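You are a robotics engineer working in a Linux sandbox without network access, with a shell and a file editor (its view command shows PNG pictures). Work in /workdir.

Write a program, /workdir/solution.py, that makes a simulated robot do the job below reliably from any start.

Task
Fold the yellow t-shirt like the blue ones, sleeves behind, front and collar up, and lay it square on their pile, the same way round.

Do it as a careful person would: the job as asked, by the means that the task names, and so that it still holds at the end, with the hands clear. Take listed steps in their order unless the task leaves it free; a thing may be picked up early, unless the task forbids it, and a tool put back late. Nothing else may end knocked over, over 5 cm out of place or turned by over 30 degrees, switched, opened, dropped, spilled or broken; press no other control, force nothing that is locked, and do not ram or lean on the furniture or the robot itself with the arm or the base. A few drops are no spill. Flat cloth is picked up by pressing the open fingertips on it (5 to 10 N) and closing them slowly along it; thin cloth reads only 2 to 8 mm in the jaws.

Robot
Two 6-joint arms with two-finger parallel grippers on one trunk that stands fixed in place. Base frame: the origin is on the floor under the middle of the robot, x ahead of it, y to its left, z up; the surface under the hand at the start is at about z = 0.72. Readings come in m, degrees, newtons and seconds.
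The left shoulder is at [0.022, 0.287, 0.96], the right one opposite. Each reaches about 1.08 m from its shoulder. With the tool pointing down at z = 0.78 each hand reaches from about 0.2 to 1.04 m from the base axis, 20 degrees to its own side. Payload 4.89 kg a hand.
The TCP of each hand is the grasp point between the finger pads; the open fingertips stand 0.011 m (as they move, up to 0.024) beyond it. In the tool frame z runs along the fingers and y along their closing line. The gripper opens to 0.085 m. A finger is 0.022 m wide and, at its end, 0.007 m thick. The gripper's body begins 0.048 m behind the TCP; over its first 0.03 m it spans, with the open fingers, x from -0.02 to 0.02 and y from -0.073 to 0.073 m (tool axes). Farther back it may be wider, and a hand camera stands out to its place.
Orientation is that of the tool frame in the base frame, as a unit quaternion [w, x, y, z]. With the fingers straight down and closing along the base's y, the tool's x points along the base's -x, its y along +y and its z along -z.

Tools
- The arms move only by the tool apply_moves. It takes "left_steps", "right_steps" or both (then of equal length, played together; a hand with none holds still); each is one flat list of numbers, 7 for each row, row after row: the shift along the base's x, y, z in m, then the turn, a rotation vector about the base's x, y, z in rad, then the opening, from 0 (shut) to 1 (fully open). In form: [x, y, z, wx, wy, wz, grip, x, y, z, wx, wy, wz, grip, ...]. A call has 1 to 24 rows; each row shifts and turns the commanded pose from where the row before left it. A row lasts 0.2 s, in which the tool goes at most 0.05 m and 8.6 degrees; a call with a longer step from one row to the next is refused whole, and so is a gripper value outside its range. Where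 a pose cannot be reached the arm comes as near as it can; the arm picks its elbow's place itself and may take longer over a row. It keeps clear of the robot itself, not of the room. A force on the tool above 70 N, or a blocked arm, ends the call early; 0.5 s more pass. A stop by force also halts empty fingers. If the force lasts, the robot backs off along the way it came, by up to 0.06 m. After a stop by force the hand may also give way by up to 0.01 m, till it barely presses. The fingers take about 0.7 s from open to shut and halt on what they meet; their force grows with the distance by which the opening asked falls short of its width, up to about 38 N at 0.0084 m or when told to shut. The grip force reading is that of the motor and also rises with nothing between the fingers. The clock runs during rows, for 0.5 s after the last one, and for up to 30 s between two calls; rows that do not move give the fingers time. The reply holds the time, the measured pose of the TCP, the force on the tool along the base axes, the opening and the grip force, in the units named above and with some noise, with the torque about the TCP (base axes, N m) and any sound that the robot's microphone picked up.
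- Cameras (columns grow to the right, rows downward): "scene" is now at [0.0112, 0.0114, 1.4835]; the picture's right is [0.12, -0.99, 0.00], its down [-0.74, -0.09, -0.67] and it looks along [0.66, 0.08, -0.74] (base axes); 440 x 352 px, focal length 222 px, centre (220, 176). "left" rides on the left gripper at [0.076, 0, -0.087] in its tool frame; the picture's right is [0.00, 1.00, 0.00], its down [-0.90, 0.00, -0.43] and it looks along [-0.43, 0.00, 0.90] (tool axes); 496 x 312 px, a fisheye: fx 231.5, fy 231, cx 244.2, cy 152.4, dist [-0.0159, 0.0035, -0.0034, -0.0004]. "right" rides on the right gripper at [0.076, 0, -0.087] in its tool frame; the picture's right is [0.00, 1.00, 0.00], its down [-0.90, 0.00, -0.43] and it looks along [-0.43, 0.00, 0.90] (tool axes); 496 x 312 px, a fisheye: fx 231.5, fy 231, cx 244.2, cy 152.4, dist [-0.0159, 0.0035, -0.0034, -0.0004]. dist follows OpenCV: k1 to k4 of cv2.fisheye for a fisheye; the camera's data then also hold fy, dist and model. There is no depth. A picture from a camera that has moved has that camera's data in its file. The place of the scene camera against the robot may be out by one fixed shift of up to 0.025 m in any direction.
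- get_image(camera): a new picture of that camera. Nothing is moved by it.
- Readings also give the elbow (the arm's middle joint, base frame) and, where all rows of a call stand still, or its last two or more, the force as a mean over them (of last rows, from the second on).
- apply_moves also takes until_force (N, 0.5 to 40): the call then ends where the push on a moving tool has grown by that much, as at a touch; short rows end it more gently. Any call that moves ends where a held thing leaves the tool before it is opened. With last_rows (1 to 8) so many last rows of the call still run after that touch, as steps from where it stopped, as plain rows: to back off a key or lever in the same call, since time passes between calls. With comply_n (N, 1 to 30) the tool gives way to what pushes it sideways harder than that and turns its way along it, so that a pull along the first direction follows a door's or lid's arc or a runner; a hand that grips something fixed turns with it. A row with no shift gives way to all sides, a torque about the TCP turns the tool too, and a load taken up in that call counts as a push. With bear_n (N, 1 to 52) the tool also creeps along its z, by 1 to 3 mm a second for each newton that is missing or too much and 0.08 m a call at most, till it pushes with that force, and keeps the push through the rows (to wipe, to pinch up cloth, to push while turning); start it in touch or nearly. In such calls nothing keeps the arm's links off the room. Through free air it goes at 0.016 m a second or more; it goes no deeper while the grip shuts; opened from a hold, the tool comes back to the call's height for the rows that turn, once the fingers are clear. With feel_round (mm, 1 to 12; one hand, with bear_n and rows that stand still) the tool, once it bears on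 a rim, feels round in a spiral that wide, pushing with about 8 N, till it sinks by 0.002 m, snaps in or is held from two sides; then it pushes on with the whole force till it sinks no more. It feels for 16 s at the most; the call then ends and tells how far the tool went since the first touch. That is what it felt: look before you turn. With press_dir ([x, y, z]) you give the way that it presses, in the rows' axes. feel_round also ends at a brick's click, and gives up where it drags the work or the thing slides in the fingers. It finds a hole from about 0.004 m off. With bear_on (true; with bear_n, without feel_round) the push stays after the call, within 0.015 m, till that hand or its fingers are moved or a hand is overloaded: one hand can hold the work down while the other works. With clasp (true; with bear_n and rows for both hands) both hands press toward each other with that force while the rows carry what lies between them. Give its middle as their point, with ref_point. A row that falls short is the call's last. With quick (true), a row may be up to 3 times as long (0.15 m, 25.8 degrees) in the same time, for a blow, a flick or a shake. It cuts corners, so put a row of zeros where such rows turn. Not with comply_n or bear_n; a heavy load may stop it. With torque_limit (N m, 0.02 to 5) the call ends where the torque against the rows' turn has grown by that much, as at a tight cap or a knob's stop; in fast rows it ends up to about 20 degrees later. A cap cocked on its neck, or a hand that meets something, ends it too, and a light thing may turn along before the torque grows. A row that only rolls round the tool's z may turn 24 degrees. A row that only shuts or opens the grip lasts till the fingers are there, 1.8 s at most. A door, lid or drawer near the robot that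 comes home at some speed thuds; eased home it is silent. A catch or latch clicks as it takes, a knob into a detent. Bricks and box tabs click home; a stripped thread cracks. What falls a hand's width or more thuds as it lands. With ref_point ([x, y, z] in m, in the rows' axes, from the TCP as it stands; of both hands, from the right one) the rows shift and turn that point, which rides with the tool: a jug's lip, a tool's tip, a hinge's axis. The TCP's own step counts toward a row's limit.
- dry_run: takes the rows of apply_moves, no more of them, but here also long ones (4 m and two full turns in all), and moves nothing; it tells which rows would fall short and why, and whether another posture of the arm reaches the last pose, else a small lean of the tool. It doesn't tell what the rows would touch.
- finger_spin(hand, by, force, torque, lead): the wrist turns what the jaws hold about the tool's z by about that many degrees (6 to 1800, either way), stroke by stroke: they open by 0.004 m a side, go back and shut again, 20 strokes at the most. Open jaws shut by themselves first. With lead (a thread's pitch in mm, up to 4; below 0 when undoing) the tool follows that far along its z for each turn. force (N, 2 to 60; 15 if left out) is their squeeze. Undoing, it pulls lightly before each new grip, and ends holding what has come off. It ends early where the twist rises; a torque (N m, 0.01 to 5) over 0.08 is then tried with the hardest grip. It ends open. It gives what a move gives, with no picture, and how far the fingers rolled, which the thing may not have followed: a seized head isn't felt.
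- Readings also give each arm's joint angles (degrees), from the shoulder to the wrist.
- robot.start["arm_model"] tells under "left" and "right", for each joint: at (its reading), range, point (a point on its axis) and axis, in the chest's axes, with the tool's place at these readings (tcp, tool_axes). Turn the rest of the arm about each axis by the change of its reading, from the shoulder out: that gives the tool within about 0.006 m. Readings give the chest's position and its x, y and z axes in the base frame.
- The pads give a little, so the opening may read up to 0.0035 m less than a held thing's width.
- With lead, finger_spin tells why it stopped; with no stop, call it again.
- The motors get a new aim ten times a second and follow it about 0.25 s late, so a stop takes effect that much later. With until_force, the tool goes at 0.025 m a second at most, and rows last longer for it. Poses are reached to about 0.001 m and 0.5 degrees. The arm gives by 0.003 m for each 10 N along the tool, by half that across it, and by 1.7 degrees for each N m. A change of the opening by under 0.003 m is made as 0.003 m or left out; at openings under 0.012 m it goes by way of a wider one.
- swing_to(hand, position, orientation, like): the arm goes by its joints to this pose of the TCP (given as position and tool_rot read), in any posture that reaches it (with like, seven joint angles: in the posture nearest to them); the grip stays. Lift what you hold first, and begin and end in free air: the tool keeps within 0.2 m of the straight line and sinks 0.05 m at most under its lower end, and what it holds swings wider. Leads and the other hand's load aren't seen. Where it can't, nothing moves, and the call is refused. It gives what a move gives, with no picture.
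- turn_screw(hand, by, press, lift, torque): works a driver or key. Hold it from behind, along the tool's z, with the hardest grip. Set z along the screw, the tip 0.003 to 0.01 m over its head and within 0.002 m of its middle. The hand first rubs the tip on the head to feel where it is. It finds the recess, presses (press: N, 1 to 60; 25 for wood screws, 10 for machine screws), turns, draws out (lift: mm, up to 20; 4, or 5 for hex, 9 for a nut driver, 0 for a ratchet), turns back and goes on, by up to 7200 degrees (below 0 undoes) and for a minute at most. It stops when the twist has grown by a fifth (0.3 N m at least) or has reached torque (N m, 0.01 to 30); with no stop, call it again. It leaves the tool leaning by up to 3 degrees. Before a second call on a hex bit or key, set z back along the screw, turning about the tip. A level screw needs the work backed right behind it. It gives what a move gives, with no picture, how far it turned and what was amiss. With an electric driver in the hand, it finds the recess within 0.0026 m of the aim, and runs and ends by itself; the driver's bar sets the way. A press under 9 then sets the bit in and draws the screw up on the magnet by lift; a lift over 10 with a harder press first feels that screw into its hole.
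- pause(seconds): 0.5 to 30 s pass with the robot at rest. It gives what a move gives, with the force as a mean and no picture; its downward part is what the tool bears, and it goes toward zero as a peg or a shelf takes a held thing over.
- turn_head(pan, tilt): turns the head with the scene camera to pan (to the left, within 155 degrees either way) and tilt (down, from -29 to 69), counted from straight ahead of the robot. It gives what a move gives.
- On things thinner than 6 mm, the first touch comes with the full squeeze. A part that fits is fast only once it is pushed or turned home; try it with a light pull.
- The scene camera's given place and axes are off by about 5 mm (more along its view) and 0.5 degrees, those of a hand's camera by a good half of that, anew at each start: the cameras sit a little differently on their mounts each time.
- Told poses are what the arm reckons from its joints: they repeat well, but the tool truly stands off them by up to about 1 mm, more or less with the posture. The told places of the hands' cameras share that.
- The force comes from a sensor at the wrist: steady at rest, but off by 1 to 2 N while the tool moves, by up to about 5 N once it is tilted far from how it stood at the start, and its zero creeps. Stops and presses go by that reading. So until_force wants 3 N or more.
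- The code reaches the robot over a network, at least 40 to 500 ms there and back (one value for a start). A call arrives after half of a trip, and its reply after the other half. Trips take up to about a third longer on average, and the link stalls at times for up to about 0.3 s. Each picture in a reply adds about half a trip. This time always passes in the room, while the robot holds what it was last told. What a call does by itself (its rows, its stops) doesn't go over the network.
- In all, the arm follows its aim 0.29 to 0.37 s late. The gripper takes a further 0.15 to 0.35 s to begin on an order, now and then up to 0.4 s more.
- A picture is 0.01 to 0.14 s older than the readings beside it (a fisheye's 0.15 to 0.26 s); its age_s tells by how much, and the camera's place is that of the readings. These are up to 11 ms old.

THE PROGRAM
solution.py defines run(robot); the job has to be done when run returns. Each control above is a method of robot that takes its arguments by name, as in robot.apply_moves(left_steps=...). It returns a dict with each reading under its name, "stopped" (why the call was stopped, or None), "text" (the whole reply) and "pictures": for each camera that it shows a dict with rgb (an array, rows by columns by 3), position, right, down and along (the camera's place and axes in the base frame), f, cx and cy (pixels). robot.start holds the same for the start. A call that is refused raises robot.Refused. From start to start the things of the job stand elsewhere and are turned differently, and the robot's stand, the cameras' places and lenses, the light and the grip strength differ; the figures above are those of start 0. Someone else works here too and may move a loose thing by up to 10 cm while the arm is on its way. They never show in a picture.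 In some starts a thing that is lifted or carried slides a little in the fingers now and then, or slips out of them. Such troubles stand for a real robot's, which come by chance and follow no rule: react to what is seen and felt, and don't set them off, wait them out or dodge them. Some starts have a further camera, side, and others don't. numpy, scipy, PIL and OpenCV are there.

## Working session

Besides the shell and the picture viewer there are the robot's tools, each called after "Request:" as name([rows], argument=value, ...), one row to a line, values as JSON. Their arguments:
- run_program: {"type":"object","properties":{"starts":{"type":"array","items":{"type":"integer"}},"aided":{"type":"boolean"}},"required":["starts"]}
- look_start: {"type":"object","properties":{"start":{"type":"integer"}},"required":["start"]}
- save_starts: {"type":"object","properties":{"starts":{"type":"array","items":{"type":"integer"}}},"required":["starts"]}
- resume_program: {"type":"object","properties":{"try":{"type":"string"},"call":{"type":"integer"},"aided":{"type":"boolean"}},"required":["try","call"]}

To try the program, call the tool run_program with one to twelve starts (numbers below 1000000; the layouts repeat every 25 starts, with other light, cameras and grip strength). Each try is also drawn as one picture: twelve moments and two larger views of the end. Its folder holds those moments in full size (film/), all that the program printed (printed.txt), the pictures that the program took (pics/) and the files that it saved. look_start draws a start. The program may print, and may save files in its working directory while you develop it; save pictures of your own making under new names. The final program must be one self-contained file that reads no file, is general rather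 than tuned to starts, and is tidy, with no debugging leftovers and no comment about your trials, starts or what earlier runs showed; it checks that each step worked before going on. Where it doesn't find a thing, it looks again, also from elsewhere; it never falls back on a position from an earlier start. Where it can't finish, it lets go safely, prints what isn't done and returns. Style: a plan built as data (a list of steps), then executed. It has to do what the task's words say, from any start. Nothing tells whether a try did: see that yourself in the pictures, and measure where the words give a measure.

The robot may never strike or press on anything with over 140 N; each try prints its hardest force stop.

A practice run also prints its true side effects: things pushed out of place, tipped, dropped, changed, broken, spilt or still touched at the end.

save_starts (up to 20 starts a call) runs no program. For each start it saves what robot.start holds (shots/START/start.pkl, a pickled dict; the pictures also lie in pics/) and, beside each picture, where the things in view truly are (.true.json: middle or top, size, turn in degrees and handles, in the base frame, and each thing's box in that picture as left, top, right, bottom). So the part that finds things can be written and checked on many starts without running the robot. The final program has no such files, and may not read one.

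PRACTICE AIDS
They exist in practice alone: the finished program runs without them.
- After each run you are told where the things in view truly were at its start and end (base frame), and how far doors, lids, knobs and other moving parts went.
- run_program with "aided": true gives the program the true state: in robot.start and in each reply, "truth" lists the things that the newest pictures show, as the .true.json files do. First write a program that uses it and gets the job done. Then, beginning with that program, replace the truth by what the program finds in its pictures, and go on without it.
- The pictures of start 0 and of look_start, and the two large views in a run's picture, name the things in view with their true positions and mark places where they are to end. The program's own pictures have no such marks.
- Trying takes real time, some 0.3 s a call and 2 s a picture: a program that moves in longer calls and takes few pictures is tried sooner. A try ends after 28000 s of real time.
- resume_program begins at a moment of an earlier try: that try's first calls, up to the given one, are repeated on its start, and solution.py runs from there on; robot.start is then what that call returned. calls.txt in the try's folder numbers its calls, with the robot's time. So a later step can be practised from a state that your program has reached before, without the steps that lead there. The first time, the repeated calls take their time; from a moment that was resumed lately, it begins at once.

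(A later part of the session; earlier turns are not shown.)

```bash
cd /workdir && cat src/e_plans.py src/c_sheet.py
```

```text
# ---------------------------------------------------------------- judging the shirt

def face_up(match):
    return match.strokes["front neck"] > 0.3


def side_reach(sheet, shirt, side, y):
    """How far the cloth reaches to one side of the shirt's middle line."""
    return sheet.extent(shirt.place(0, y), side * left_of(shirt.ahead))


def shoulders_free(sheet, yoke):
    """Whether both shoulder seams lie on the outline, with the sleeves joining on."""
    return yoke.score > 0.6 and sheet.area > 0.055 and all(
        yoke.strokes["shoulder", side] > 0.45 and norm(sheet.outline - yoke.place(side * SHOULDER[0], SHOULDER[1])).min() < 0.014
        for side in (1, -1))


def middle_at(sheet, shirt, ys):
    """How far the middle of the cloth lies to the left of the shirt's middle line, at these distances from the collar."""
    return np.median([side_reach(sheet, shirt, 1, y) - side_reach(sheet, shirt, -1, y) for y in ys]) / 2


def shirt_frame(neck, waist):
    ahead = unit(neck - waist)
    return Frame(neck + NECK[1] * ahead, ahead)


def flat_shirt(sheet, yoke):
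    """The shirt's frame if its body lies spread out and smooth, else None; sleeves and corners may be turned in."""
    shirt = shirt_frame(yoke.place(*NECK), yoke.place(middle_at(sheet, yoke, (0.28, WAIST, 0.34)), WAIST))
    panel = shirt.place(*np.meshgrid(np.linspace(-0.1, 0.1, 40), np.linspace(0.04, 0.39, 70)))
    reach = [side_reach(sheet, shirt, side, y) for side in (1, -1) for y in (0.11, 0.15, 0.22, 0.28, 0.34)]
    ends = np.array([sheet.extent(shirt.place(x, 0), -shirt.ahead) for x in (-0.09, -0.03, 0.03, 0.09)])
    spread = (yoke.score > 0.63 and yoke.strokes["collar"] > 0.6 and shirt.ahead @ yoke.ahead > 0.985
              and np.abs(ends - LENGTH - 0.004).max() < 0.024 and sheet.creases(panel) < 0.022 and min(reach) > HALF_WIDTH - 0.024)
    return shirt if spread else None


def shoulder_grips(yoke):
    return pair_up([Grip(yoke.place(side * SHOULDER[0], SHOULDER[1]), -yoke.ahead) for side in (1, -1)])


def end_grips(sheet, frame, xs, y, **style):
    """Two grips, at these x, on the cloth's end beyond `y`."""
    starts = [frame.place(x, y) for x in xs]
    return pair_up([Grip(start - sheet.extent(start, -frame.ahead) * frame.ahead, frame.ahead, **style) for start in starts])


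def hem_grips(sheet, tail):
    """Grips on the hem's corners: across the hem if it faces the robot, else from the sides."""
    if tail.ahead @ tail.place(*HEM) > 0:
        xs = [side * np.clip(side_reach(sheet, tail, side, LENGTH - 0.025) - 0.018, 0.095, HALF_WIDTH - 0.026) for side in (1, -1)]
        return end_grips(sheet, tail, xs, LENGTH - 0.06)
    return pair_up([Grip(tail.place(side * HALF_WIDTH, LENGTH - 0.025), -side * left_of(tail.ahead)) for side in (1, -1)])


def can_take(grips):
    spots = {hand: grip.edge for hand, grip in grips.items()}
    return pair_effort(spots) < 1.6 and splay_needed(spots, 0.03) < 1


def side_effort(shirt, side, hand):
    """How awkward it is to fold a side with its cuff in this hand and its hem in the other."""
    holds = {hand: CUFF, OTHER[hand]: SIDE_END}
    edges, ends = ({hand: shirt.place(side * (x + share * (0.2 - 2 * x)), y) for hand, (x, y) in holds.items()} for share in (0, 1))
    return sum(pinch_effort(hand, edges[hand], -side * left_of(shirt.ahead)) + effort(hand, ends[hand]) for hand in HANDS) + sum(
        5 * over(np.abs(wrap(bearing(spots["left"] - spots["right"]) - np.pi / 2)), 1.92) for spots in (edges, ends))


def lone_effort(shirt, side, hand):
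    """How awkward it is to fold a side with one hand, which makes a less even crease than two."""
    return 1.5 + sum(pinch_effort(hand, shirt.place(side * x, y), -side * left_of(shirt.ahead)) for x, y in (CUFF, SIDE_END))


def faults(sheet, packet, pile):
    """What keeps a folded shirt from looking like those on the pile."""
    collar = Tracer(sheet).find(NECKLINE, NECK, packet.ahead, slack=0.15)
    x, y = packet.local(collar.place(*NECK))
    top = packet.place(*np.meshgrid(np.linspace(-0.07, 0.07, 30), np.linspace(-0.02, 0.09, 24)))
    tests = {"its size is off": max(abs(packet.width - pile.width - 0.008), abs(packet.length - pile.length - 0.008)) > 0.023,
             "something sticks out": packet.distance(sheet.outline).max() > 0.015,
             "it is not square": sheet.area < 0.88 * packet.width * packet.length,
             "its top is creased": sheet.creases(top) > 0.08,
             "its collar does not show in the middle": not face_up(collar) or abs(x) > 0.02 or y > -0.06}
    return [fault for fault, found in tests.items() if found]


# ---------------------------------------------------------------- the way onto the pile

CORNER_BITE, TOW_LENGTH = 0.045, 0.16


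def plan_approach(cell, packet, hand, side):
    """Where the folded shirt has to lie to be drawn onto the pile by this corner of its fold: frame and cost.

    Best is straight behind the pile's opposite corner; where that is out of reach it starts from further round."""
    goal = replace(packet, origin=cell.pile.origin, ahead=cell.pile.ahead)
    diagonal = goal.fold_corner(side) - goal.origin
    swing, gap, veer = (values.ravel() for values in np.meshgrid(
        np.radians(np.arange(-100, 101, 5)), np.arange(0.05, 0.2, 0.015), np.radians(np.arange(-60, 61, 5))))
    tip = goal.origin - diagonal - gap[:, None] * heading(bearing(diagonal) + swing)
    course = heading(bearing(diagonal) + veer)
    start = replace(packet, origin=tip - norm(diagonal) * course, ahead=heading(bearing(goal.ahead) + veer))
    lean = over(lean_needed(hand, tip), 0)
    knuckle = tip + 0.02 * course - 0.2 * over(lean, 0.1)[:, None] * outward(hand, tip)
    cost = (2 * veer ** 2 + 40 * (gap * np.sin(swing)) ** 2 + 2 * gap + pinch_effort(hand, tip, -course) + 4 * lean ** 2
            + effort(hand, tip - 0.08 * course) + 40 * over(0.03, cell.pile.distance(knuckle)))
    for x in (-0.5, 0, 0.5):
        for y in (-0.5, 0, 0.5):
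            cost += 30 * over(0.0, cell.room(start.place(x * packet.width, y * packet.length)))
    best = cost.argmin()
    return replace(start, origin=start.origin[best], ahead=start.ahead[best]), cost[best]


def plan_slide(cell, hand, packet, start):
    """The spot to press, the stops on its way and their cost: turn while clear of the pile, then go straight."""
    inset = np.clip(radius(hand, start.origin) - 0.9, 0, 0.06)
    pressed = start.local(start.origin - inset * outward(hand, start.origin))
    spot, end = packet.place(*pressed), start.place(*pressed)
    via = Grid(packet.origin, 0.6, 0.03).xy.reshape(-1, 2)
    cost = norm(via - packet.origin) + norm(via - start.origin) + 0.5 * over(0.3, norm(via - packet.origin)) * 0.2
    for share in np.linspace(0.2, 1, 5):
        turning, going = packet.origin + share * (via - packet.origin), start.origin + share * (via - start.origin)
        cost += 20 * (over(0.165, cell.pile.distance(turning)) + over(0.1, cell.table.margin(turning))
                      + over(radius(hand, turning), 0.88) + over(0.38, np.minimum(radius(hand, turning), radius(hand, going))))
        for x, y in ((-1, -1), (-1, 0), (-1, 1), (0, -1), (0, 1), (1, -1), (1, 0), (1, 1)):
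            rim = going + start.place(x * packet.width / 2, y * packet.length / 2) - start.origin
            cost += 20 * (over(0.015, cell.pile.distance(rim)) + over(-0.03, cell.table.margin(rim)))
    turn = wrap(bearing(start.ahead) - bearing(packet.ahead))
    return spot, [(via[cost.argmin()] + end - start.origin, turn), (end, turn)], cost.min()


def plan_tow(hand, begin, first, end, last):
    """The path for a held corner after which the shirt, trailing like a cart, has turned from one bearing to another."""
    lead, tail, steer_in, steer_out = (values.reshape(-1, 1) for values in np.meshgrid(
        *[[0.04, 0.08, 0.13, 0.19]] * 2, np.radians(np.arange(-50, 51, 10)), np.radians(np.arange(-40, 41, 2.5))))
    s = np.linspace(0, 1, 30)[:, None]
    paths = ((1 - s) ** 3 * begin + 3 * s * (1 - s) ** 2 * (begin + lead[..., None] * heading(first + steer_in))
             + 3 * s ** 2 * (1 - s) * (end - tail[..., None] * heading(last + steer_out)) + s ** 3 * end)
    steps = np.diff(paths, axis=1)
    lengths, ways, courses = norm(steps), bearing(steps), np.full(paths.shape[:2], first)
    for i in range(len(s) - 1):
        courses[:, i + 1] = courses[:, i] + np.sin(ways[:, i] - courses[:, i]) * lengths[:, i] / TOW_LENGTH
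    steering = wrap(ways - courses[:, :-1])
    best = (0.3 * lengths.sum(1) + ((steering ** 2 + 4 * steering ** 4) * lengths).sum(1)
            + 60 * wrap(courses[:, -1] - last) ** 2 + 20 * over(radius(hand, paths).max(1), 1.0)).argmin()
    run = np.concatenate([[0], np.cumsum(lengths[best])])
    stations = np.linspace(0, run[-1], int(run[-1] / 0.025) + 2)
    path = np.stack([np.interp(stations, run, values) for values in paths[best].T], -1)
    return stations, path, np.interp(stations, run, courses[best])


# ---------------------------------------------------------------- the shirt as seen from above

class Sheet:
    """A map of the yellow shirt, put together from several views."""

    def __init__(self, views, centre, table, height=0.004):
        self.grid = grid = Grid(np.asarray(centre, float), 0.44, 0.002)
        margin = table.margin(grid.xy)
        self.rgb, self.lines, total = 0, 0, np.zeros(margin.shape)
        for view in views:
            rgb, valid = view.flattened(grid, height)
            yellow = yellowness(rgb)
            bare = valid & (margin > 0.02) & (yellow < 0.3)
            if bare.sum() > 500:
                fade = np.minimum(cv2.distanceTransform(valid.astype(np.uint8), cv2.DIST_L2, 3) / 8, 1)
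                weight = fade ** 4 * (view.sharpness(grid.xy) / 400) ** 10
                rgb *= 150 / np.median(rgb[bare][::7], 0)
                self.rgb += weight[..., None] * rgb
                self.lines += weight * dark_lines(rgb, ndimage.binary_erosion(valid & (yellowness(rgb) > 0.4)))
                total += weight
        if not total.any():
            raise Setback("the table is not in sight")
        self.rgb, self.lines = self.rgb / (total[..., None] + 1e-30), self.lines / (total + 1e-30)
        yellow = (blurred(yellowness(self.rgb), 0.8) > 0.42) & (margin > -0.04)
        self.mask = ndimage.binary_fill_holes(largest_blob(opened(yellow, 3)))
        self.points = grid.xy[self.mask]
        self.area = len(self.points) * grid.cell ** 2
        if self.area < 0.004:
            raise Setback("the yellow shirt is not in sight")
        self.centre = self.points.mean(0)
        contour = max(cv2.findContours(self.mask.astype(np.uint8), cv2.RETR_EXTERNAL, cv2.CHAIN_APPROX_NONE)[0], key=len)
        self.outline = grid.place(contour[:, 0].astype(float))
        unknown = ndimage.binary_dilation(total == 0, iterations=3, border_value=1)
        self.hidden = self.outline[grid.sample(unknown, self.outline) > 0]

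    def inward(self, tip):
        """The direction from a point of the outline into the cloth."""
        return unit(self.points[norm(self.points - tip) < 0.04].mean(0) - tip)

    def cover(self, xy):
        """The share of these points that lie on the shirt."""
        return self.grid.sample(self.mask, xy).mean()

    def extent(self, start, way, breadth=0.006):
        """How far the shirt reaches from a point along a direction."""
        offsets = self.points - start
        return np.max((offsets @ way)[np.abs(offsets @ left_of(way)) < breadth], initial=0.0)

    def creases(self, xy):
        """The share of these points that lie on a crease."""
        return (self.grid.sample(np.abs(self.lines), xy) > 0.014).mean()


# ---------------------------------------------------------------- recognising parts of the shirt

LENGTH, HALF_WIDTH, SHOULDER = 0.43, 0.159, (0.125, 0.041)
SLEEVE = np.array([(0.137, 0.045), (0.248, 0.108), (0.203, 0.188), (0.162, 0.176)])
CUFF, SIDE_END = (0.236, 0.13), (HALF_WIDTH, 0.395)
WAIST = 0.31
NECK, HEM = np.array([0.0, 0.03]), np.array([0.0, LENGTH])


class Stroke:
    """A line of the shirt's pattern: a "seam", an "edge" with the cloth on its right, or a "rim", which is either."""

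    def __init__(self, kind, weight, corners, side=1):
        corners = (np.array(corners) * [side, 1])[::side]
        run = np.concatenate([[0], np.cumsum(norm(np.diff(corners, axis=0)))])
        stations = np.linspace(0, run[-1], min(int(run[-1] / 0.009), 16) + 2)
        points = np.stack([np.interp(stations, run, values) for values in corners.T], -1)
        self.kind, self.weight = kind, weight
        self.points, self.normals = (points[1:] + points[:-1]) / 2, unit(np.diff(points, axis=0)) @ [[0, -1], [1, 0]]


def both_sides(name, kind, weight, corners):
    return {(name, side): Stroke(kind, weight, corners, side) for side in (1, -1)}


def across(kind, weight, corners):
    return Stroke(kind, weight, [(-x, y) for x, y in corners[:0:-1]] + corners)


COLLAR = {"collar": across("rim", 0.15, [(0, 0.012), (0.025, 0.009), (0.046, 0.001)]),
          "back neck": across("seam", 0.2, [(0, 0.025), (0.025, 0.021), (0.042, 0.013)]),
          "front neck": across("seam", 0.2, [(0, 0.074), (0.02, 0.07), (0.037, 0.058), (0.05, 0.038), (0.057, 0.016)])}
YOKE = {**COLLAR,
        **both_sides("shoulder", "rim", 0.175, [(0.056, 0.006), (0.137, 0.045)]),
        **both_sides("armhole", "seam", 0.15, [(0.134, 0.052), (0.128, 0.08), (0.130, 0.11), (0.14, 0.145)])}
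NECKLINE = {**COLLAR, **both_sides("shoulder", "rim", 0.125, [(0.054, 0.004), (0.08, 0.017)])}
TAIL = {"hem": across("edge", 0.25, [(0, LENGTH), (-0.15, LENGTH)]),
        "stitch": across("seam", 0.3, [(0, LENGTH - 0.015), (0.15, LENGTH - 0.015)]),
        **both_sides("flank", "edge", 0.225, [(HALF_WIDTH, LENGTH - 0.15), (HALF_WIDTH, LENGTH - 0.01)])}


@dataclass
class Match(Frame):
    """Where a pattern fits, how well, and how well each of its strokes does."""
    score: float
    strokes: dict


class Tracer:
    """Finds patterns among the edges and seams of a sheet."""
    TURNS, PAD = 24, 112

    def __init__(self, sheet):
        rows, columns = np.nonzero(sheet.mask)
        window = np.s_[max(rows.min() - 8, 0):rows.max() + 8, max(columns.min() - 8, 0):columns.max() + 8]
        self.grid, self.corner = sheet.grid, np.array([window[1].start, window[0].start]) - self.PAD
        soft, lines = blurred(sheet.mask[window], 2.0), sheet.lines[window].astype(np.complex64)
        slope = (cv2.Sobel(soft, cv2.CV_32F, 0, 1) + 1j * cv2.Sobel(soft, cv2.CV_32F, 1, 0)) / 1.55
        strength = np.abs(lines) + 1e-9
        edges, seams = [], []
        for turn in np.exp(-2j * np.pi * np.arange(self.TURNS) / self.TURNS).astype(np.complex64):
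            edges.append(np.abs(slope) * over((slope * turn).real / (np.abs(slope) + 1e-9), 0) ** 8)
            along = (lines * turn * turn).real / strength
            seams.append(1.6 * blurred(np.minimum(strength / 0.011, 1) * along * along * along, 1.2))
        self.maps = {kind: np.pad(np.minimum(layers, 1), ((0, 0), (self.PAD,) * 2, (self.PAD,) * 2))
                     for kind, layers in (("edge", edges), ("seam", seams), ("rim", np.maximum(edges, seams)))}

    def layout(self, stroke, pivot, angle):
        """The layer of the maps and the offset in cells for each point of a stroke, turned about a pivot."""
        frame = Frame(np.zeros(2), heading(angle))
        layers = np.round(bearing(frame.place(*stroke.normals.T)) / (2 * np.pi) * self.TURNS).astype(int) % self.TURNS
        return layers, frame.place(*(stroke.points - pivot).T) @ self.grid.axes.T / self.grid.cell

    def find(self, pattern, pivot, ahead=None, slack=0.35):
        """The best fit of a pattern, whose strokes may each give a little; with `ahead`, only of about that bearing."""
        angles = np.radians(np.arange(0, 360, 5)) if ahead is None else bearing(ahead) + np.arange(-slack, slack, 0.06)
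        coarse = {kind: np.ascontiguousarray(maps[:, ::2, ::2]) for kind, maps in self.maps.items()}
        pad = self.PAD // 2
        height, width = np.array(coarse["edge"].shape[1:]) - 2 * pad
        fits = []
        for angle in angles:
            scores = {}
            for name, stroke in pattern.items():
                layers, offsets = self.layout(stroke, pivot, angle)
                total = np.zeros((height, width), np.float32)
                for layer, (u, v) in zip(layers, np.round(offsets / 2).astype(int) + pad):
                    total += coarse[stroke.kind][layer, v:v + height, u:u + width]
                scores[name] = total / len(layers)
            rigid = sum(stroke.weight * scores[name] for name, stroke in pattern.items())
            scores = {name: cv2.dilate(score, None) for name, score in scores.items()}
            supple = sum(stroke.weight * scores[name] for name, stroke in pattern.items())
            v, u = np.unravel_index((supple + 0.5 * rigid).argmax(), rigid.shape)
            fits.append((supple[v, u] + 0.5 * rigid[v, u], supple[v, u], angle, np.array([u, v]),
                         {name: score[v, u] for name, score in scores.items()}))
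        _, score, angle, cell, strokes = max(fits, key=lambda fit: fit[0])
        spot = Frame(self.grid.place(2.0 * (cell + pad) + self.corner), heading(angle))
        return Match(spot.place(*-pivot), spot.ahead, score, strokes)
```

```bash
cd /workdir && cat src/a_core.py
```

```text
"""Fold the yellow t-shirt like the blue ones and lay it square on their pile.

The shirt is drawn out of its heap, laid flat face down, folded (sides, then hem), turned over,
lined up beside the pile and drawn onto it by a corner. Lengths are in metres, angles in radians.
"""
from contextlib import suppress
from dataclasses import dataclass, replace
from functools import lru_cache
from typing import Callable

import cv2
import numpy as np
from scipy import ndimage
from scipy.spatial.transform import Rotation

HANDS = ("left", "right")
SIDE = {"left": 1.0, "right": -1.0}
OTHER = {"left": "right", "right": "left"}
TABLE_Z = 0.72
FULL_OPEN = 0.085


class Setback(Exception):
    """A step did not have the effect that it was meant to have."""


# ---------------------------------------------------------------- plane geometry

def norm(v):
    return np.sqrt((np.asarray(v) ** 2).sum(-1))


def unit(v):
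    return np.asarray(v, float) / np.maximum(norm(v), 1e-9)[..., None]


def dot(a, b):
    return (a * b).sum(-1)


def heading(angle):
    return np.stack([np.cos(angle), np.sin(angle)], -1)


def bearing(v):
    return np.arctan2(v[..., 1], v[..., 0])


def left_of(v):
    return np.stack([-v[..., 1], v[..., 0]], -1)


def wrap(angle, period=2 * np.pi):
    return (angle + period / 2) % period - period / 2


def over(value, limit):
    return np.maximum(value - limit, 0)


def at(xy, height):
    """Points so high over the table."""
    xy = np.asarray(xy, float)
    return np.concatenate([xy, np.broadcast_to(TABLE_Z + np.asarray(height)[..., None], xy[..., :1].shape)], -1)


@dataclass
class Frame:
    """Places on a shirt: x runs to the left of `ahead`, which points to the collar, and y runs against it."""
    origin: np.ndarray
    ahead: np.ndarray

    def place(self, x, y):
        return self.origin + np.asarray(x)[..., None] * left_of(self.ahead) - np.asarray(y)[..., None] * self.ahead

    def local(self, xy):
        return dot(xy - self.origin, left_of(self.ahead)), dot(self.origin - xy, self.ahead)


@dataclass
class Box(Frame):
    """A folded shirt, with the origin in its middle."""
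    width: float
    length: float
    height: float = 0.0

    def distance(self, xy):
        """How far points lie outside the box; negative inside."""
        x, y = self.local(xy)
        a, b = np.abs(x) - self.width / 2, np.abs(y) - self.length / 2
        return np.hypot(over(a, 0), over(b, 0)) + np.minimum(np.maximum(a, b), 0)

    def fold_corner(self, side):
        return self.place(side * self.width / 2, self.length / 2)


# ---------------------------------------------------------------- kinematics

SHUT_TIPS = 0.0248
UPPER_ARM, FOREARM, WRIST_SIDE, WRIST_OUT, HAND_LENGTH = 0.425, 0.392, 0.134, 0.0997, 0.2422 + SHUT_TIPS
BASE = {hand: np.array([0.06, 0.42 * SIDE[hand], 0.96]) for hand in HANDS}
LONGEST, SHORTEST = UPPER_ARM + FOREARM - 0.022, 0.20
ROLL_RANGE = 2.8
POINTING_DOWN = Rotation.from_quat([0, 1, 0, 0])
UPRIGHT = np.zeros(2)
SPLAYS, ARM_GAP = (0.0, 0.12, 0.24, 0.36), 0.018
SPLAY_PAIRS = sorted(({"left": a, "right": b} for a in SPLAYS for b in SPLAYS), key=lambda pair: norm([*pair.values()]))
LEANS = np.radians(np.concatenate([np.arange(0, 60, 0.75), -np.arange(0.75, 30, 0.75)]))


@dataclass
class Pose:
    """`position` is where the fingertips meet when shut. At yaw 0 the hand's camera looks ahead;
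    `tilt` is the level vector that the fingers lean towards."""
    position: np.ndarray
    yaw: float
    tilt: np.ndarray
    opening: float

    def rotation(self):
        lean = Rotation.from_rotvec([self.tilt[1], -self.tilt[0], 0])
        return lean * Rotation.from_rotvec([0, 0, self.yaw]) * POINTING_DOWN

    def towards(self, other, share):
        return Pose(*(a + share * (b - a) for a, b in zip(vars(self).values(), vars(other).values())))


def finger_axis(tilt):
    angle = norm(tilt)[..., None]
    return np.concatenate([np.sin(angle) * unit(tilt), -np.cos(angle)], -1)


def tips_short(opening):
    """How far open fingertips stay behind the place where they meet; the fingers swing on an arc."""
    return 0.057 * (0.997 - np.sqrt(1 - (opening / 0.114 - 0.087) ** 2))


def radius(hand, xy):
    return norm(xy[..., :2] - BASE[hand][:2])


def outward(hand, xy):
    return unit(xy[..., :2] - BASE[hand][:2])


def arm_plane(hand, wrist):
    """The level axes along and across the plane in which the arm bends."""
    swing = SIDE[hand] * np.arcsin(np.minimum(WRIST_SIDE / radius(hand, wrist), 1.0))
    along = heading(bearing(outward(hand, wrist)) + swing)
    return at(along, -TABLE_Z), at(left_of(along), -TABLE_Z)


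def strain(hand, position, tilt):
    """By how much the arm is too short or too long for these poses."""
    axis = finger_axis(tilt)
    wrist = position - HAND_LENGTH * axis
    along, across = arm_plane(hand, wrist)
    end = wrist - WRIST_OUT * unit(np.cross(axis, across)) - BASE[hand]
    length = np.hypot(dot(end, along), end[..., 2])
    return over(length, LONGEST) + over(SHORTEST, length)


@lru_cache(None)
def lean_table(centimetres):
    radii = np.arange(0.16, 1.25, 0.01)
    points = at(BASE["left"][:2] + np.outer(radii, [1, 0]), centimetres / 100)
    fits = strain("left", points[:, None], np.outer(LEANS, [1, 0])) == 0
    return radii, np.where(fits.any(-1), LEANS[fits.argmax(-1)], 2.0)


def lean_needed(hand, xy, height=0.0):
    """The least lean of the fingers, away from the arm's base, that reaches these points; 2 if none does."""
    return np.interp(radius(hand, xy), *lean_table(round(height * 100)))


def effort(hand, xy, height=0.0):
    """How awkward it is for the hand to work at these points."""
    lean = np.abs(lean_needed(hand, xy, height))
    return lean + 20 * over(lean, 0.55 + height) + 20 * over(0.39, radius(hand, xy))


def pair_effort(spots, height=0.0):
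    """How awkward it is for both hands to work at once; the farther out, the less their line may be askew."""
    line, middle = spots["left"] - spots["right"], (spots["left"] + spots["right"]) / 2
    skew = np.abs(wrap(bearing(line) - bearing(outward("right", middle) - outward("left", middle))))
    reach = np.maximum(radius("left", middle), radius("right", middle)) + 0.15 * height
    limit = np.interp(reach, [0.72, 0.86, 1.0], [1.6, 1.0, 0.55]) + 3 * np.minimum(norm(line) - 0.135, 0.13)
    return sum(effort(hand, spots[hand], height) for hand in HANDS) + 0.1 * skew + 5 * over(skew, limit)


def mid_yaw(hand, xy):
    return bearing(outward(hand, xy)) + SIDE[hand] * 0.2


def easy_yaw(hand, xy, closing, turn=0.0):
    """The yaw that closes the fingers along a direction, with the camera away from the other arm
    and room in the wrist for a coming turn."""
    liked = mid_yaw(hand, xy) + SIDE[hand] * min(0.7, over(ROLL_RANGE - np.pi / 2, abs(turn) / 2)) - turn / 2
    return liked + wrap(bearing(closing) + np.pi / 2 - liked, np.pi)


def within_reach(hand, pose):
    """The nearest pose that the arm can take: leaning more, or rolled less."""
    tilts = pose.tilt + LEANS[:, None] * outward(hand, pose.position)
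    middle = mid_yaw(hand, pose.position)
    return replace(pose, tilt=tilts[strain(hand, pose.position, tilts).argmin()],
                   yaw=np.clip(pose.yaw, middle - ROLL_RANGE, middle + ROLL_RANGE))


def arm_links(hand, position, axis):
    """The arm up to the gripper as (end, end, radius) capsules, with the elbow up."""
    base, up = BASE[hand], np.array([0.0, 0.0, 1.0])
    wrist = position - HAND_LENGTH * axis
    along, across = arm_plane(hand, wrist)
    inward = -SIDE[hand] * across
    corner = wrist - WRIST_OUT * unit(np.cross(axis, across))
    forearm_end = corner - WRIST_SIDE * inward
    x, z = dot(forearm_end - base, along)[..., None], forearm_end[..., 2:] - base[2]
    span = np.hypot(x, z)
    rise = np.arctan2(z, x) + np.arccos(np.minimum(1, (UPPER_ARM ** 2 + span ** 2 - FOREARM ** 2) / (2 * UPPER_ARM * span)))
    elbow = base + UPPER_ARM * (np.cos(rise) * along + np.sin(rise) * up)
    return [(base - 0.17 * up, base, 0.08), (base, base + 0.15 * inward, 0.08),
            (base + 0.138 * inward, elbow + 0.138 * inward, 0.065), (elbow + 0.14 * inward, elbow, 0.08),
            (elbow, forearm_end, 0.055), (forearm_end, corner, 0.06), (corner, wrist, 0.06),
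            (wrist - 0.02 * axis, position - 0.115 * axis, 0.055)]


def arm_outline(reading, hand):
    """The whole arm, with its gripper and camera, as capsules."""
    w, x, y, z = reading[hand + "_tool_rot"]
    ex, ey, ez = Rotation.from_quat([x, y, z, w]).as_matrix().T
    tcp, gap = np.array(reading[hand + "_position"]), reading[hand + "_opening"] / 2 + 0.005
    return arm_links(hand, tcp + SHUT_TIPS * ez, ez) + [
        (tcp - 0.07 * ez - 0.045 * ey, tcp - 0.07 * ez + 0.045 * ey, 0.04),
        (tcp - 0.1 * ez, tcp - 0.095 * ez + 0.076 * ex, 0.03),
        *((tcp - 0.05 * ez + side * ey, tcp + 0.012 * ez + side * ey, 0.018) for side in (-gap, gap))]


def arm_gap(positions, tilts):
    """The air between the two arms; both arguments map the hands to arrays of poses."""
    beads, sizes = [], []
    for hand in HANDS:
        position, axis = positions[hand], finger_axis(tilts[hand])
        parts = arm_links(hand, position, axis)[2:] + [(position - 0.115 * axis, position - 0.075 * axis, 0.075)]
        counts = (7, 3, 7, 3, 3, 3, 2)
        beads.append(np.stack([a + share * (b - a) for (a, b, _), count in zip(parts, counts)
                               for share in np.linspace(0, 1, count)], -2).astype(np.float32))
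        sizes = np.repeat([part[2] for part in parts], counts)
    return (norm(beads[0][..., None, :] - beads[1][..., None, :, :]) - sizes[:, None] - sizes).min((-1, -2))


def gap_along(track):
    """The air between the arms for each pair of poses in these lists."""
    return arm_gap(*({hand: np.array([getattr(pose, field) for pose in track[hand]]) for hand in HANDS}
                     for field in ("position", "tilt")))


def splay_way(hand, spots):
    """The way to lean the fingers that takes the wrist away from the other arm."""
    across = left_of(unit(sum(outward(either, spots[hand] + (spots[OTHER[hand]] - spots[hand]) / 2) for either in HANDS)))
    return unit(unit(spots[OTHER[hand]] - spots[hand]) - SIDE[hand] * across)


def splay_needed(spots, height):
    """How far the hands must lean away from each other to work at these spots; 1 if they cannot."""
    splay = np.ones(spots["left"].shape[:-1])
    for trial in SPLAYS:
        undecided = splay == 1
        xy = {hand: spots[hand][undecided] for hand in HANDS}
        tilts = {}
        for hand in HANDS:
            tilt, out = trial * splay_way(hand, xy), outward(hand, xy[hand])
            lean = np.minimum(lean_needed(hand, xy[hand], height), 1.0)
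            tilts[hand] = tilt + (over(lean, dot(tilt, out)) * (lean > 0))[..., None] * out
        splay[undecided] = np.where(arm_gap({hand: at(xy[hand], height) for hand in HANDS}, tilts) > ARM_GAP, trial, 1)
    return splay


def splayed(hand, pose, splay, spots):
    return within_reach(hand, replace(pose, tilt=pose.tilt + splay * splay_way(hand, spots)))


def kept_apart(track):
    """These poses of both hands, leaning away from each other as much as the arms need."""
    spots = [{hand: pose.position[:2] for hand, pose in zip(track, poses)} for poses in zip(*track.values())]
    leaned = {(hand, splay): [splayed(hand, pose, splay, pair) for pose, pair in zip(track[hand], spots)]
              for hand in HANDS for splay in SPLAYS}
    return max(({hand: leaned[hand, splays[hand]] for hand in HANDS} for splays in SPLAY_PAIRS),
               key=lambda option: min(gap_along(option).min(), ARM_GAP))


# ---------------------------------------------------------------- motion

FREE_STEP = 0.085


class Arms:
    """Moves the two hands through waypoints and keeps the newest readings.

    A waypoint maps hands to the Pose fields that change; "step" in it sets the length of its rows."""

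    def __init__(self, robot):
        self.robot, self.reading = robot, robot.start
        self.pose = {}
        for hand in HANDS:
            width = self.reading[hand + "_opening"]
            self.pose[hand] = self.measured(hand, 0.0 if width < 0.015 else min(width, FULL_OPEN))

    def rotation(self, hand):
        w, x, y, z = self.reading[hand + "_tool_rot"]
        return Rotation.from_quat([x, y, z, w])

    def position(self, hand):
        return self.reading[hand + "_position"] + self.rotation(hand).apply([0, 0, SHUT_TIPS])

    def measured(self, hand, opening):
        axis = self.rotation(hand).apply([0, 0, 1])
        pose = Pose(self.position(hand), 0.0, unit(axis[:2]) * np.arccos(np.clip(-axis[2], -1, 1)), opening)
        yaw, middle = -(pose.rotation().inv() * self.rotation(hand)).as_rotvec()[2], mid_yaw(hand, pose.position)
        return replace(pose, yaw=middle + wrap(yaw - middle))

    def holds(self, hand):
        return self.pose[hand].opening == 0 and self.reading[hand + "_opening"] > 0.0008

    def track(self, waypoints, step):
        """The poses of both hands, row by row, and the last ones as they were asked for."""
        track, now = {hand: [] for hand in HANDS}, self.pose
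        for point in waypoints:
            goal = {hand: replace(now[hand], **point.get(hand, {})) for hand in HANDS}
            count = 1
            for hand in HANDS:
                a, b = within_reach(hand, now[hand]), within_reach(hand, goal[hand])
                turn = np.hypot(b.yaw - a.yaw, norm(b.tilt - a.tilt)) / (0.28 if step > 0.05 else 0.13)
                count = max(count, int(np.ceil(max(norm(b.position - a.position) / point.get("step", step), turn))))
            for hand in HANDS:
                track[hand] += [within_reach(hand, now[hand].towards(goal[hand], (i + 1) / count)) for i in range(count)]
            now = goal
        return track, now

    def move(self, *waypoints, step=0.045, **options):
        track, goal = self.track(waypoints, step)
        hands = [hand for hand in HANDS if any(hand in point for point in waypoints)]
        try:
            stopped = self.play({hand: track[hand] for hand in hands}, step > 0.05, options)
        except self.robot.Refused as refusal:
            stopped, options = str(refusal), {}
        lost = []
        for hand in hands:
            if norm(self.position(hand) - goal[hand].position) < 0.012:
                self.pose[hand] = replace(goal[hand], position=self.position(hand)) if stopped else goal[hand]
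            else:
                self.pose[hand] = self.measured(hand, goal[hand].opening if "until_force" in options else
                                                min(self.reading[hand + "_opening"], FULL_OPEN))
                lost.append(hand)
        if lost and not (stopped and "until_force" in options):
            raise Setback(f"the {lost[0]} hand did not get where it was sent")
        return stopped

    def play(self, track, quick, options):
        longest, widest = (0.14, 0.42) if quick else (0.049, 0.147)
        last = {hand: (np.array(self.reading[hand + "_position"]), self.rotation(hand)) for hand in track}
        rows = {hand: [] for hand in track}
        for poses in zip(*track.values()):
            steps = {}
            for hand, pose in zip(track, poses):
                tcp, rotation = pose.position - SHUT_TIPS * finger_axis(pose.tilt), pose.rotation()
                steps[hand] = (tcp - last[hand][0], (rotation * last[hand][1].inv()).as_rotvec(), pose.opening)
                last[hand] = (tcp, rotation)
            parts = max(int(max(norm(s) / longest, norm(t) / widest)) + 1 for s, t, _ in steps.values())
            for hand, (shift, turn, opening) in steps.items():
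                rows[hand] += [[*shift / parts, *turn / parts, np.clip(opening / FULL_OPEN, 0, 1)]] * parts
        if quick:
            options = dict(options, quick=True)
        for first in range(0, len(next(iter(rows.values()))), 24):
            steps = {hand + "_steps": [float(v) for row in rows[hand][first:first + 24] for v in row] for hand in rows}
            self.reading = self.robot.apply_moves(**steps, **options)
            if self.reading["stopped"]:
                break
        return self.reading["stopped"]

    def swing(self, now, goals):
        """Waypoints to these poses on arcs round the arms' bases."""
        def between(hand, share):
            a, b = now[hand].position, goals[hand].position
            angle = (1 - share) * bearing(outward(hand, a)) + share * bearing(outward(hand, b))
            pose = now[hand].towards(goals[hand], share)
            pose.position[:2] = BASE[hand][:2] + ((1 - share) * radius(hand, a) + share * radius(hand, b)) * heading(angle)
            return vars(pose)
        count = 1 + int(max(norm(outward(hand, now[hand].position) - outward(hand, pose.position))
                            for hand, pose in goals.items()) / 0.6)
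        return [{hand: between(hand, (i + 1) / count) for hand in goals} for i in range(count)]

    def travel(self, goals, before=(), after=()):
        """Take the hands through the air to these poses, by a route on which the arms do not meet."""
        now = self.track(before, FREE_STEP)[1]
        aside = {hand: resting_pose(hand, goals.get(hand, now[hand]).position) for hand in HANDS}
        routes = [[goals], *([{hand: goals[hand]} for hand in order if hand in goals] for order in (HANDS, HANDS[::-1])),
                  *([{hand: aside[hand]}, {**now, **goals}] for hand in goals), [aside, {**now, **goals}]]
        tried = []
        for route in routes:
            waypoints, poses = list(before), now
            for stage in route:
                waypoints += self.swing(poses, stage)
                poses = {**poses, **stage}
            gaps = gap_along(self.track(waypoints, FREE_STEP)[0])
            tried.append((gaps.min(), waypoints))
            if gaps.min() >= min(0.015, gaps[0], gaps[-1]) - 0.002:
                break
        self.move(*max(tried, key=lambda trial: trial[0])[1], *after, step=FREE_STEP)


def resting_pose(hand, work):
    """A pose high up on the hand's own side of the place of work."""
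    way = SIDE[hand] * max(SIDE[hand] * bearing(outward(hand, work)) + 0.7, 0.0)
    return Pose(at(BASE[hand][:2] + 0.48 * heading(way), 0.34), way, UPRIGHT, FULL_OPEN)


# ---------------------------------------------------------------- cameras

OWN_FINGERS = np.array([(25, 312), (60, 228), (108, 226), (130, 188), (165, 179), (176, 212), (160, 275),
                        (328, 275), (311, 212), (322, 179), (358, 188), (380, 226), (428, 228), (465, 312)])


def project(picture, points):
    """Pixel columns and rows of points given in the base frame."""
    d = points - np.asarray(picture["position"])
    x, y, z = (d @ np.asarray(picture[axis]) for axis in ("right", "down", "along"))
    if picture.get("model") == "fisheye":
        off = np.hypot(x, y) + 1e-9
        angle = np.arctan2(off, z)
        scale = angle * np.polyval([*picture["dist"][::-1], 1.0], np.minimum(angle, 1.4) ** 2) / off
    else:
        scale = 1 / np.maximum(z, 1e-3)
    return picture["cx"] + picture["f"] * x * scale, picture["cy"] + picture.get("fy", picture["f"]) * y * scale


def rays(picture, u, v):
    """Unit directions in the base frame through these pixels."""
    x, y = (u - picture["cx"]) / picture["f"], (v - picture["cy"]) / picture.get("fy", picture["f"])
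    z = np.ones_like(x)
    if picture.get("model") == "fisheye":
        off = np.hypot(x, y) + 1e-9
        z = off / np.tan(off / np.polyval([*picture["dist"][::-1], 1.0], off ** 2))
    return unit(np.stack([x, y, z], -1) @ np.array([picture["right"], picture["down"], picture["along"]]))


def unobstructed(picture, camera, reading):
    """The pixels that show the room rather than the robot or the lens's rim."""
    height, width = picture["rgb"].shape[:2]
    u, v = np.meshgrid(np.arange(1.5, width, 4), np.arange(1.5, height, 4))
    sight = rays(picture, u, v)
    parts = [part for hand in HANDS for part in arm_outline(reading, hand)[:5 if hand == camera else None]]
    parts += [(np.array([x, -0.55, 0.78]), np.array([x, 0.55, 0.78]), 0.05) for x in (0.02, 0.1, 0.17)]
    clear = np.ones(u.shape, bool)
    for a, b, size in parts:
        beads = a - picture["position"] + np.linspace(0, 1, 2 + int(2 * norm(b - a) / size))[:, None] * (b - a)
        clear &= (sight @ beads.T < np.sqrt(np.maximum(norm(beads) ** 2 - size ** 2, 1e-4))).all(-1)
    if camera in HANDS:
        clear &= np.hypot(u - picture["cx"], v - picture["cy"]) < 242
    clear = cv2.resize(clear.astype(np.uint8), (width, height), interpolation=cv2.INTER_NEAREST)
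    if camera in HANDS:
        cv2.fillPoly(clear, [OWN_FINGERS], 0)
    return cv2.erode(clear, np.ones((5, 5), np.uint8), borderValue=0)


@dataclass
class Grid:
    """A square map of the table's plane; its rows run against `ahead`, its columns to the right of it."""
    centre: np.ndarray
    half: float
    cell: float
    ahead: tuple = (1.0, 0.0)

    def __post_init__(self):
        self.size = int(round(2 * self.half / self.cell))
        self.axes = np.stack([-left_of(np.asarray(self.ahead)), -np.asarray(self.ahead)])
        self.xy = self.place(np.stack(np.meshgrid(np.arange(self.size), np.arange(self.size)), -1))

    def place(self, pixels):
        return self.centre[:2] + (pixels - (self.size - 1) / 2) * self.cell @ self.axes

    def pixel(self, xy):
        return (xy - self.centre[:2]) @ self.axes.T / self.cell + (self.size - 1) / 2

    def sample(self, image, xy):
        pixels = self.pixel(np.asarray(xy))
        return ndimage.map_coordinates(image, [pixels[..., 1].ravel(), pixels[..., 0].ravel()], output=float,
                                       order=1, mode="nearest").reshape(pixels.shape[:-1])


class View:
    """A picture, and which part of it the robot leaves free."""

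    def __init__(self, picture, camera, reading):
        self.picture, self.camera = picture, camera
        self.clear = unobstructed(picture, camera, reading)

    def flattened(self, grid, height):
        """The picture as seen from straight above, for things at this height: colours and validity."""
        u, v = (a.astype(np.float32) for a in project(self.picture, at(grid.xy, height)))
        return (cv2.remap(self.picture["rgb"], u, v, cv2.INTER_CUBIC).astype(np.float32),
                cv2.remap(self.clear, u, v, cv2.INTER_NEAREST) > 0)

    def sharpness(self, xy):
        """Pixels per metre of table, along the worse direction."""
        eye = np.asarray(self.picture["position"])
        height = eye[2] - TABLE_Z
        return self.picture["f"] * height / (norm(xy - eye[:2]) ** 2 + height ** 2)


def yellowness(rgb):
    r, g, b = np.moveaxis(rgb.astype(np.float32), -1, 0)
    return 2 * (np.minimum(r, g) - b) / (r + g + 20) * (g > 0.66 * r) * (g < 1.2 * r)


def blueness(rgb):
    r, _, b = np.moveaxis(rgb.astype(np.float32), -1, 0)
    return 2 * (b - r) / (r + b + 20)


def largest_blob(mask):
    count, labels, stats, _ = cv2.connectedComponentsWithStats(mask.astype(np.uint8))
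    return labels == 1 + stats[1:, cv2.CC_STAT_AREA].argmax() if count > 1 else np.zeros(mask.shape, bool)


def opened(mask, cells):
    disc = cv2.getStructuringElement(cv2.MORPH_ELLIPSE, (cells, cells))
    return cv2.morphologyEx(mask.astype(np.uint8), cv2.MORPH_OPEN, disc) > 0


def blurred(image, cells):
    return cv2.GaussianBlur(image.astype(np.float32), (0, 0), cells)


def dark_lines(rgb, inside):
    """Seams and creases on a map, as complex numbers: their strength, and twice the bearing of their normal."""
    shade = np.log(over(rgb[..., :2].sum(-1), 0) + 10)
    shade = blurred(shade * inside, 1.3) / (blurred(inside, 1.3) + 1e-4)
    uu, vv, uv = (cv2.Sobel(shade, cv2.CV_32F, du, dv) / 4 for du, dv in ((2, 0), (0, 2), (1, 1)))
    return (vv - uu + 2j * uv) * (uu + vv > 0) * ndimage.binary_erosion(inside)
```

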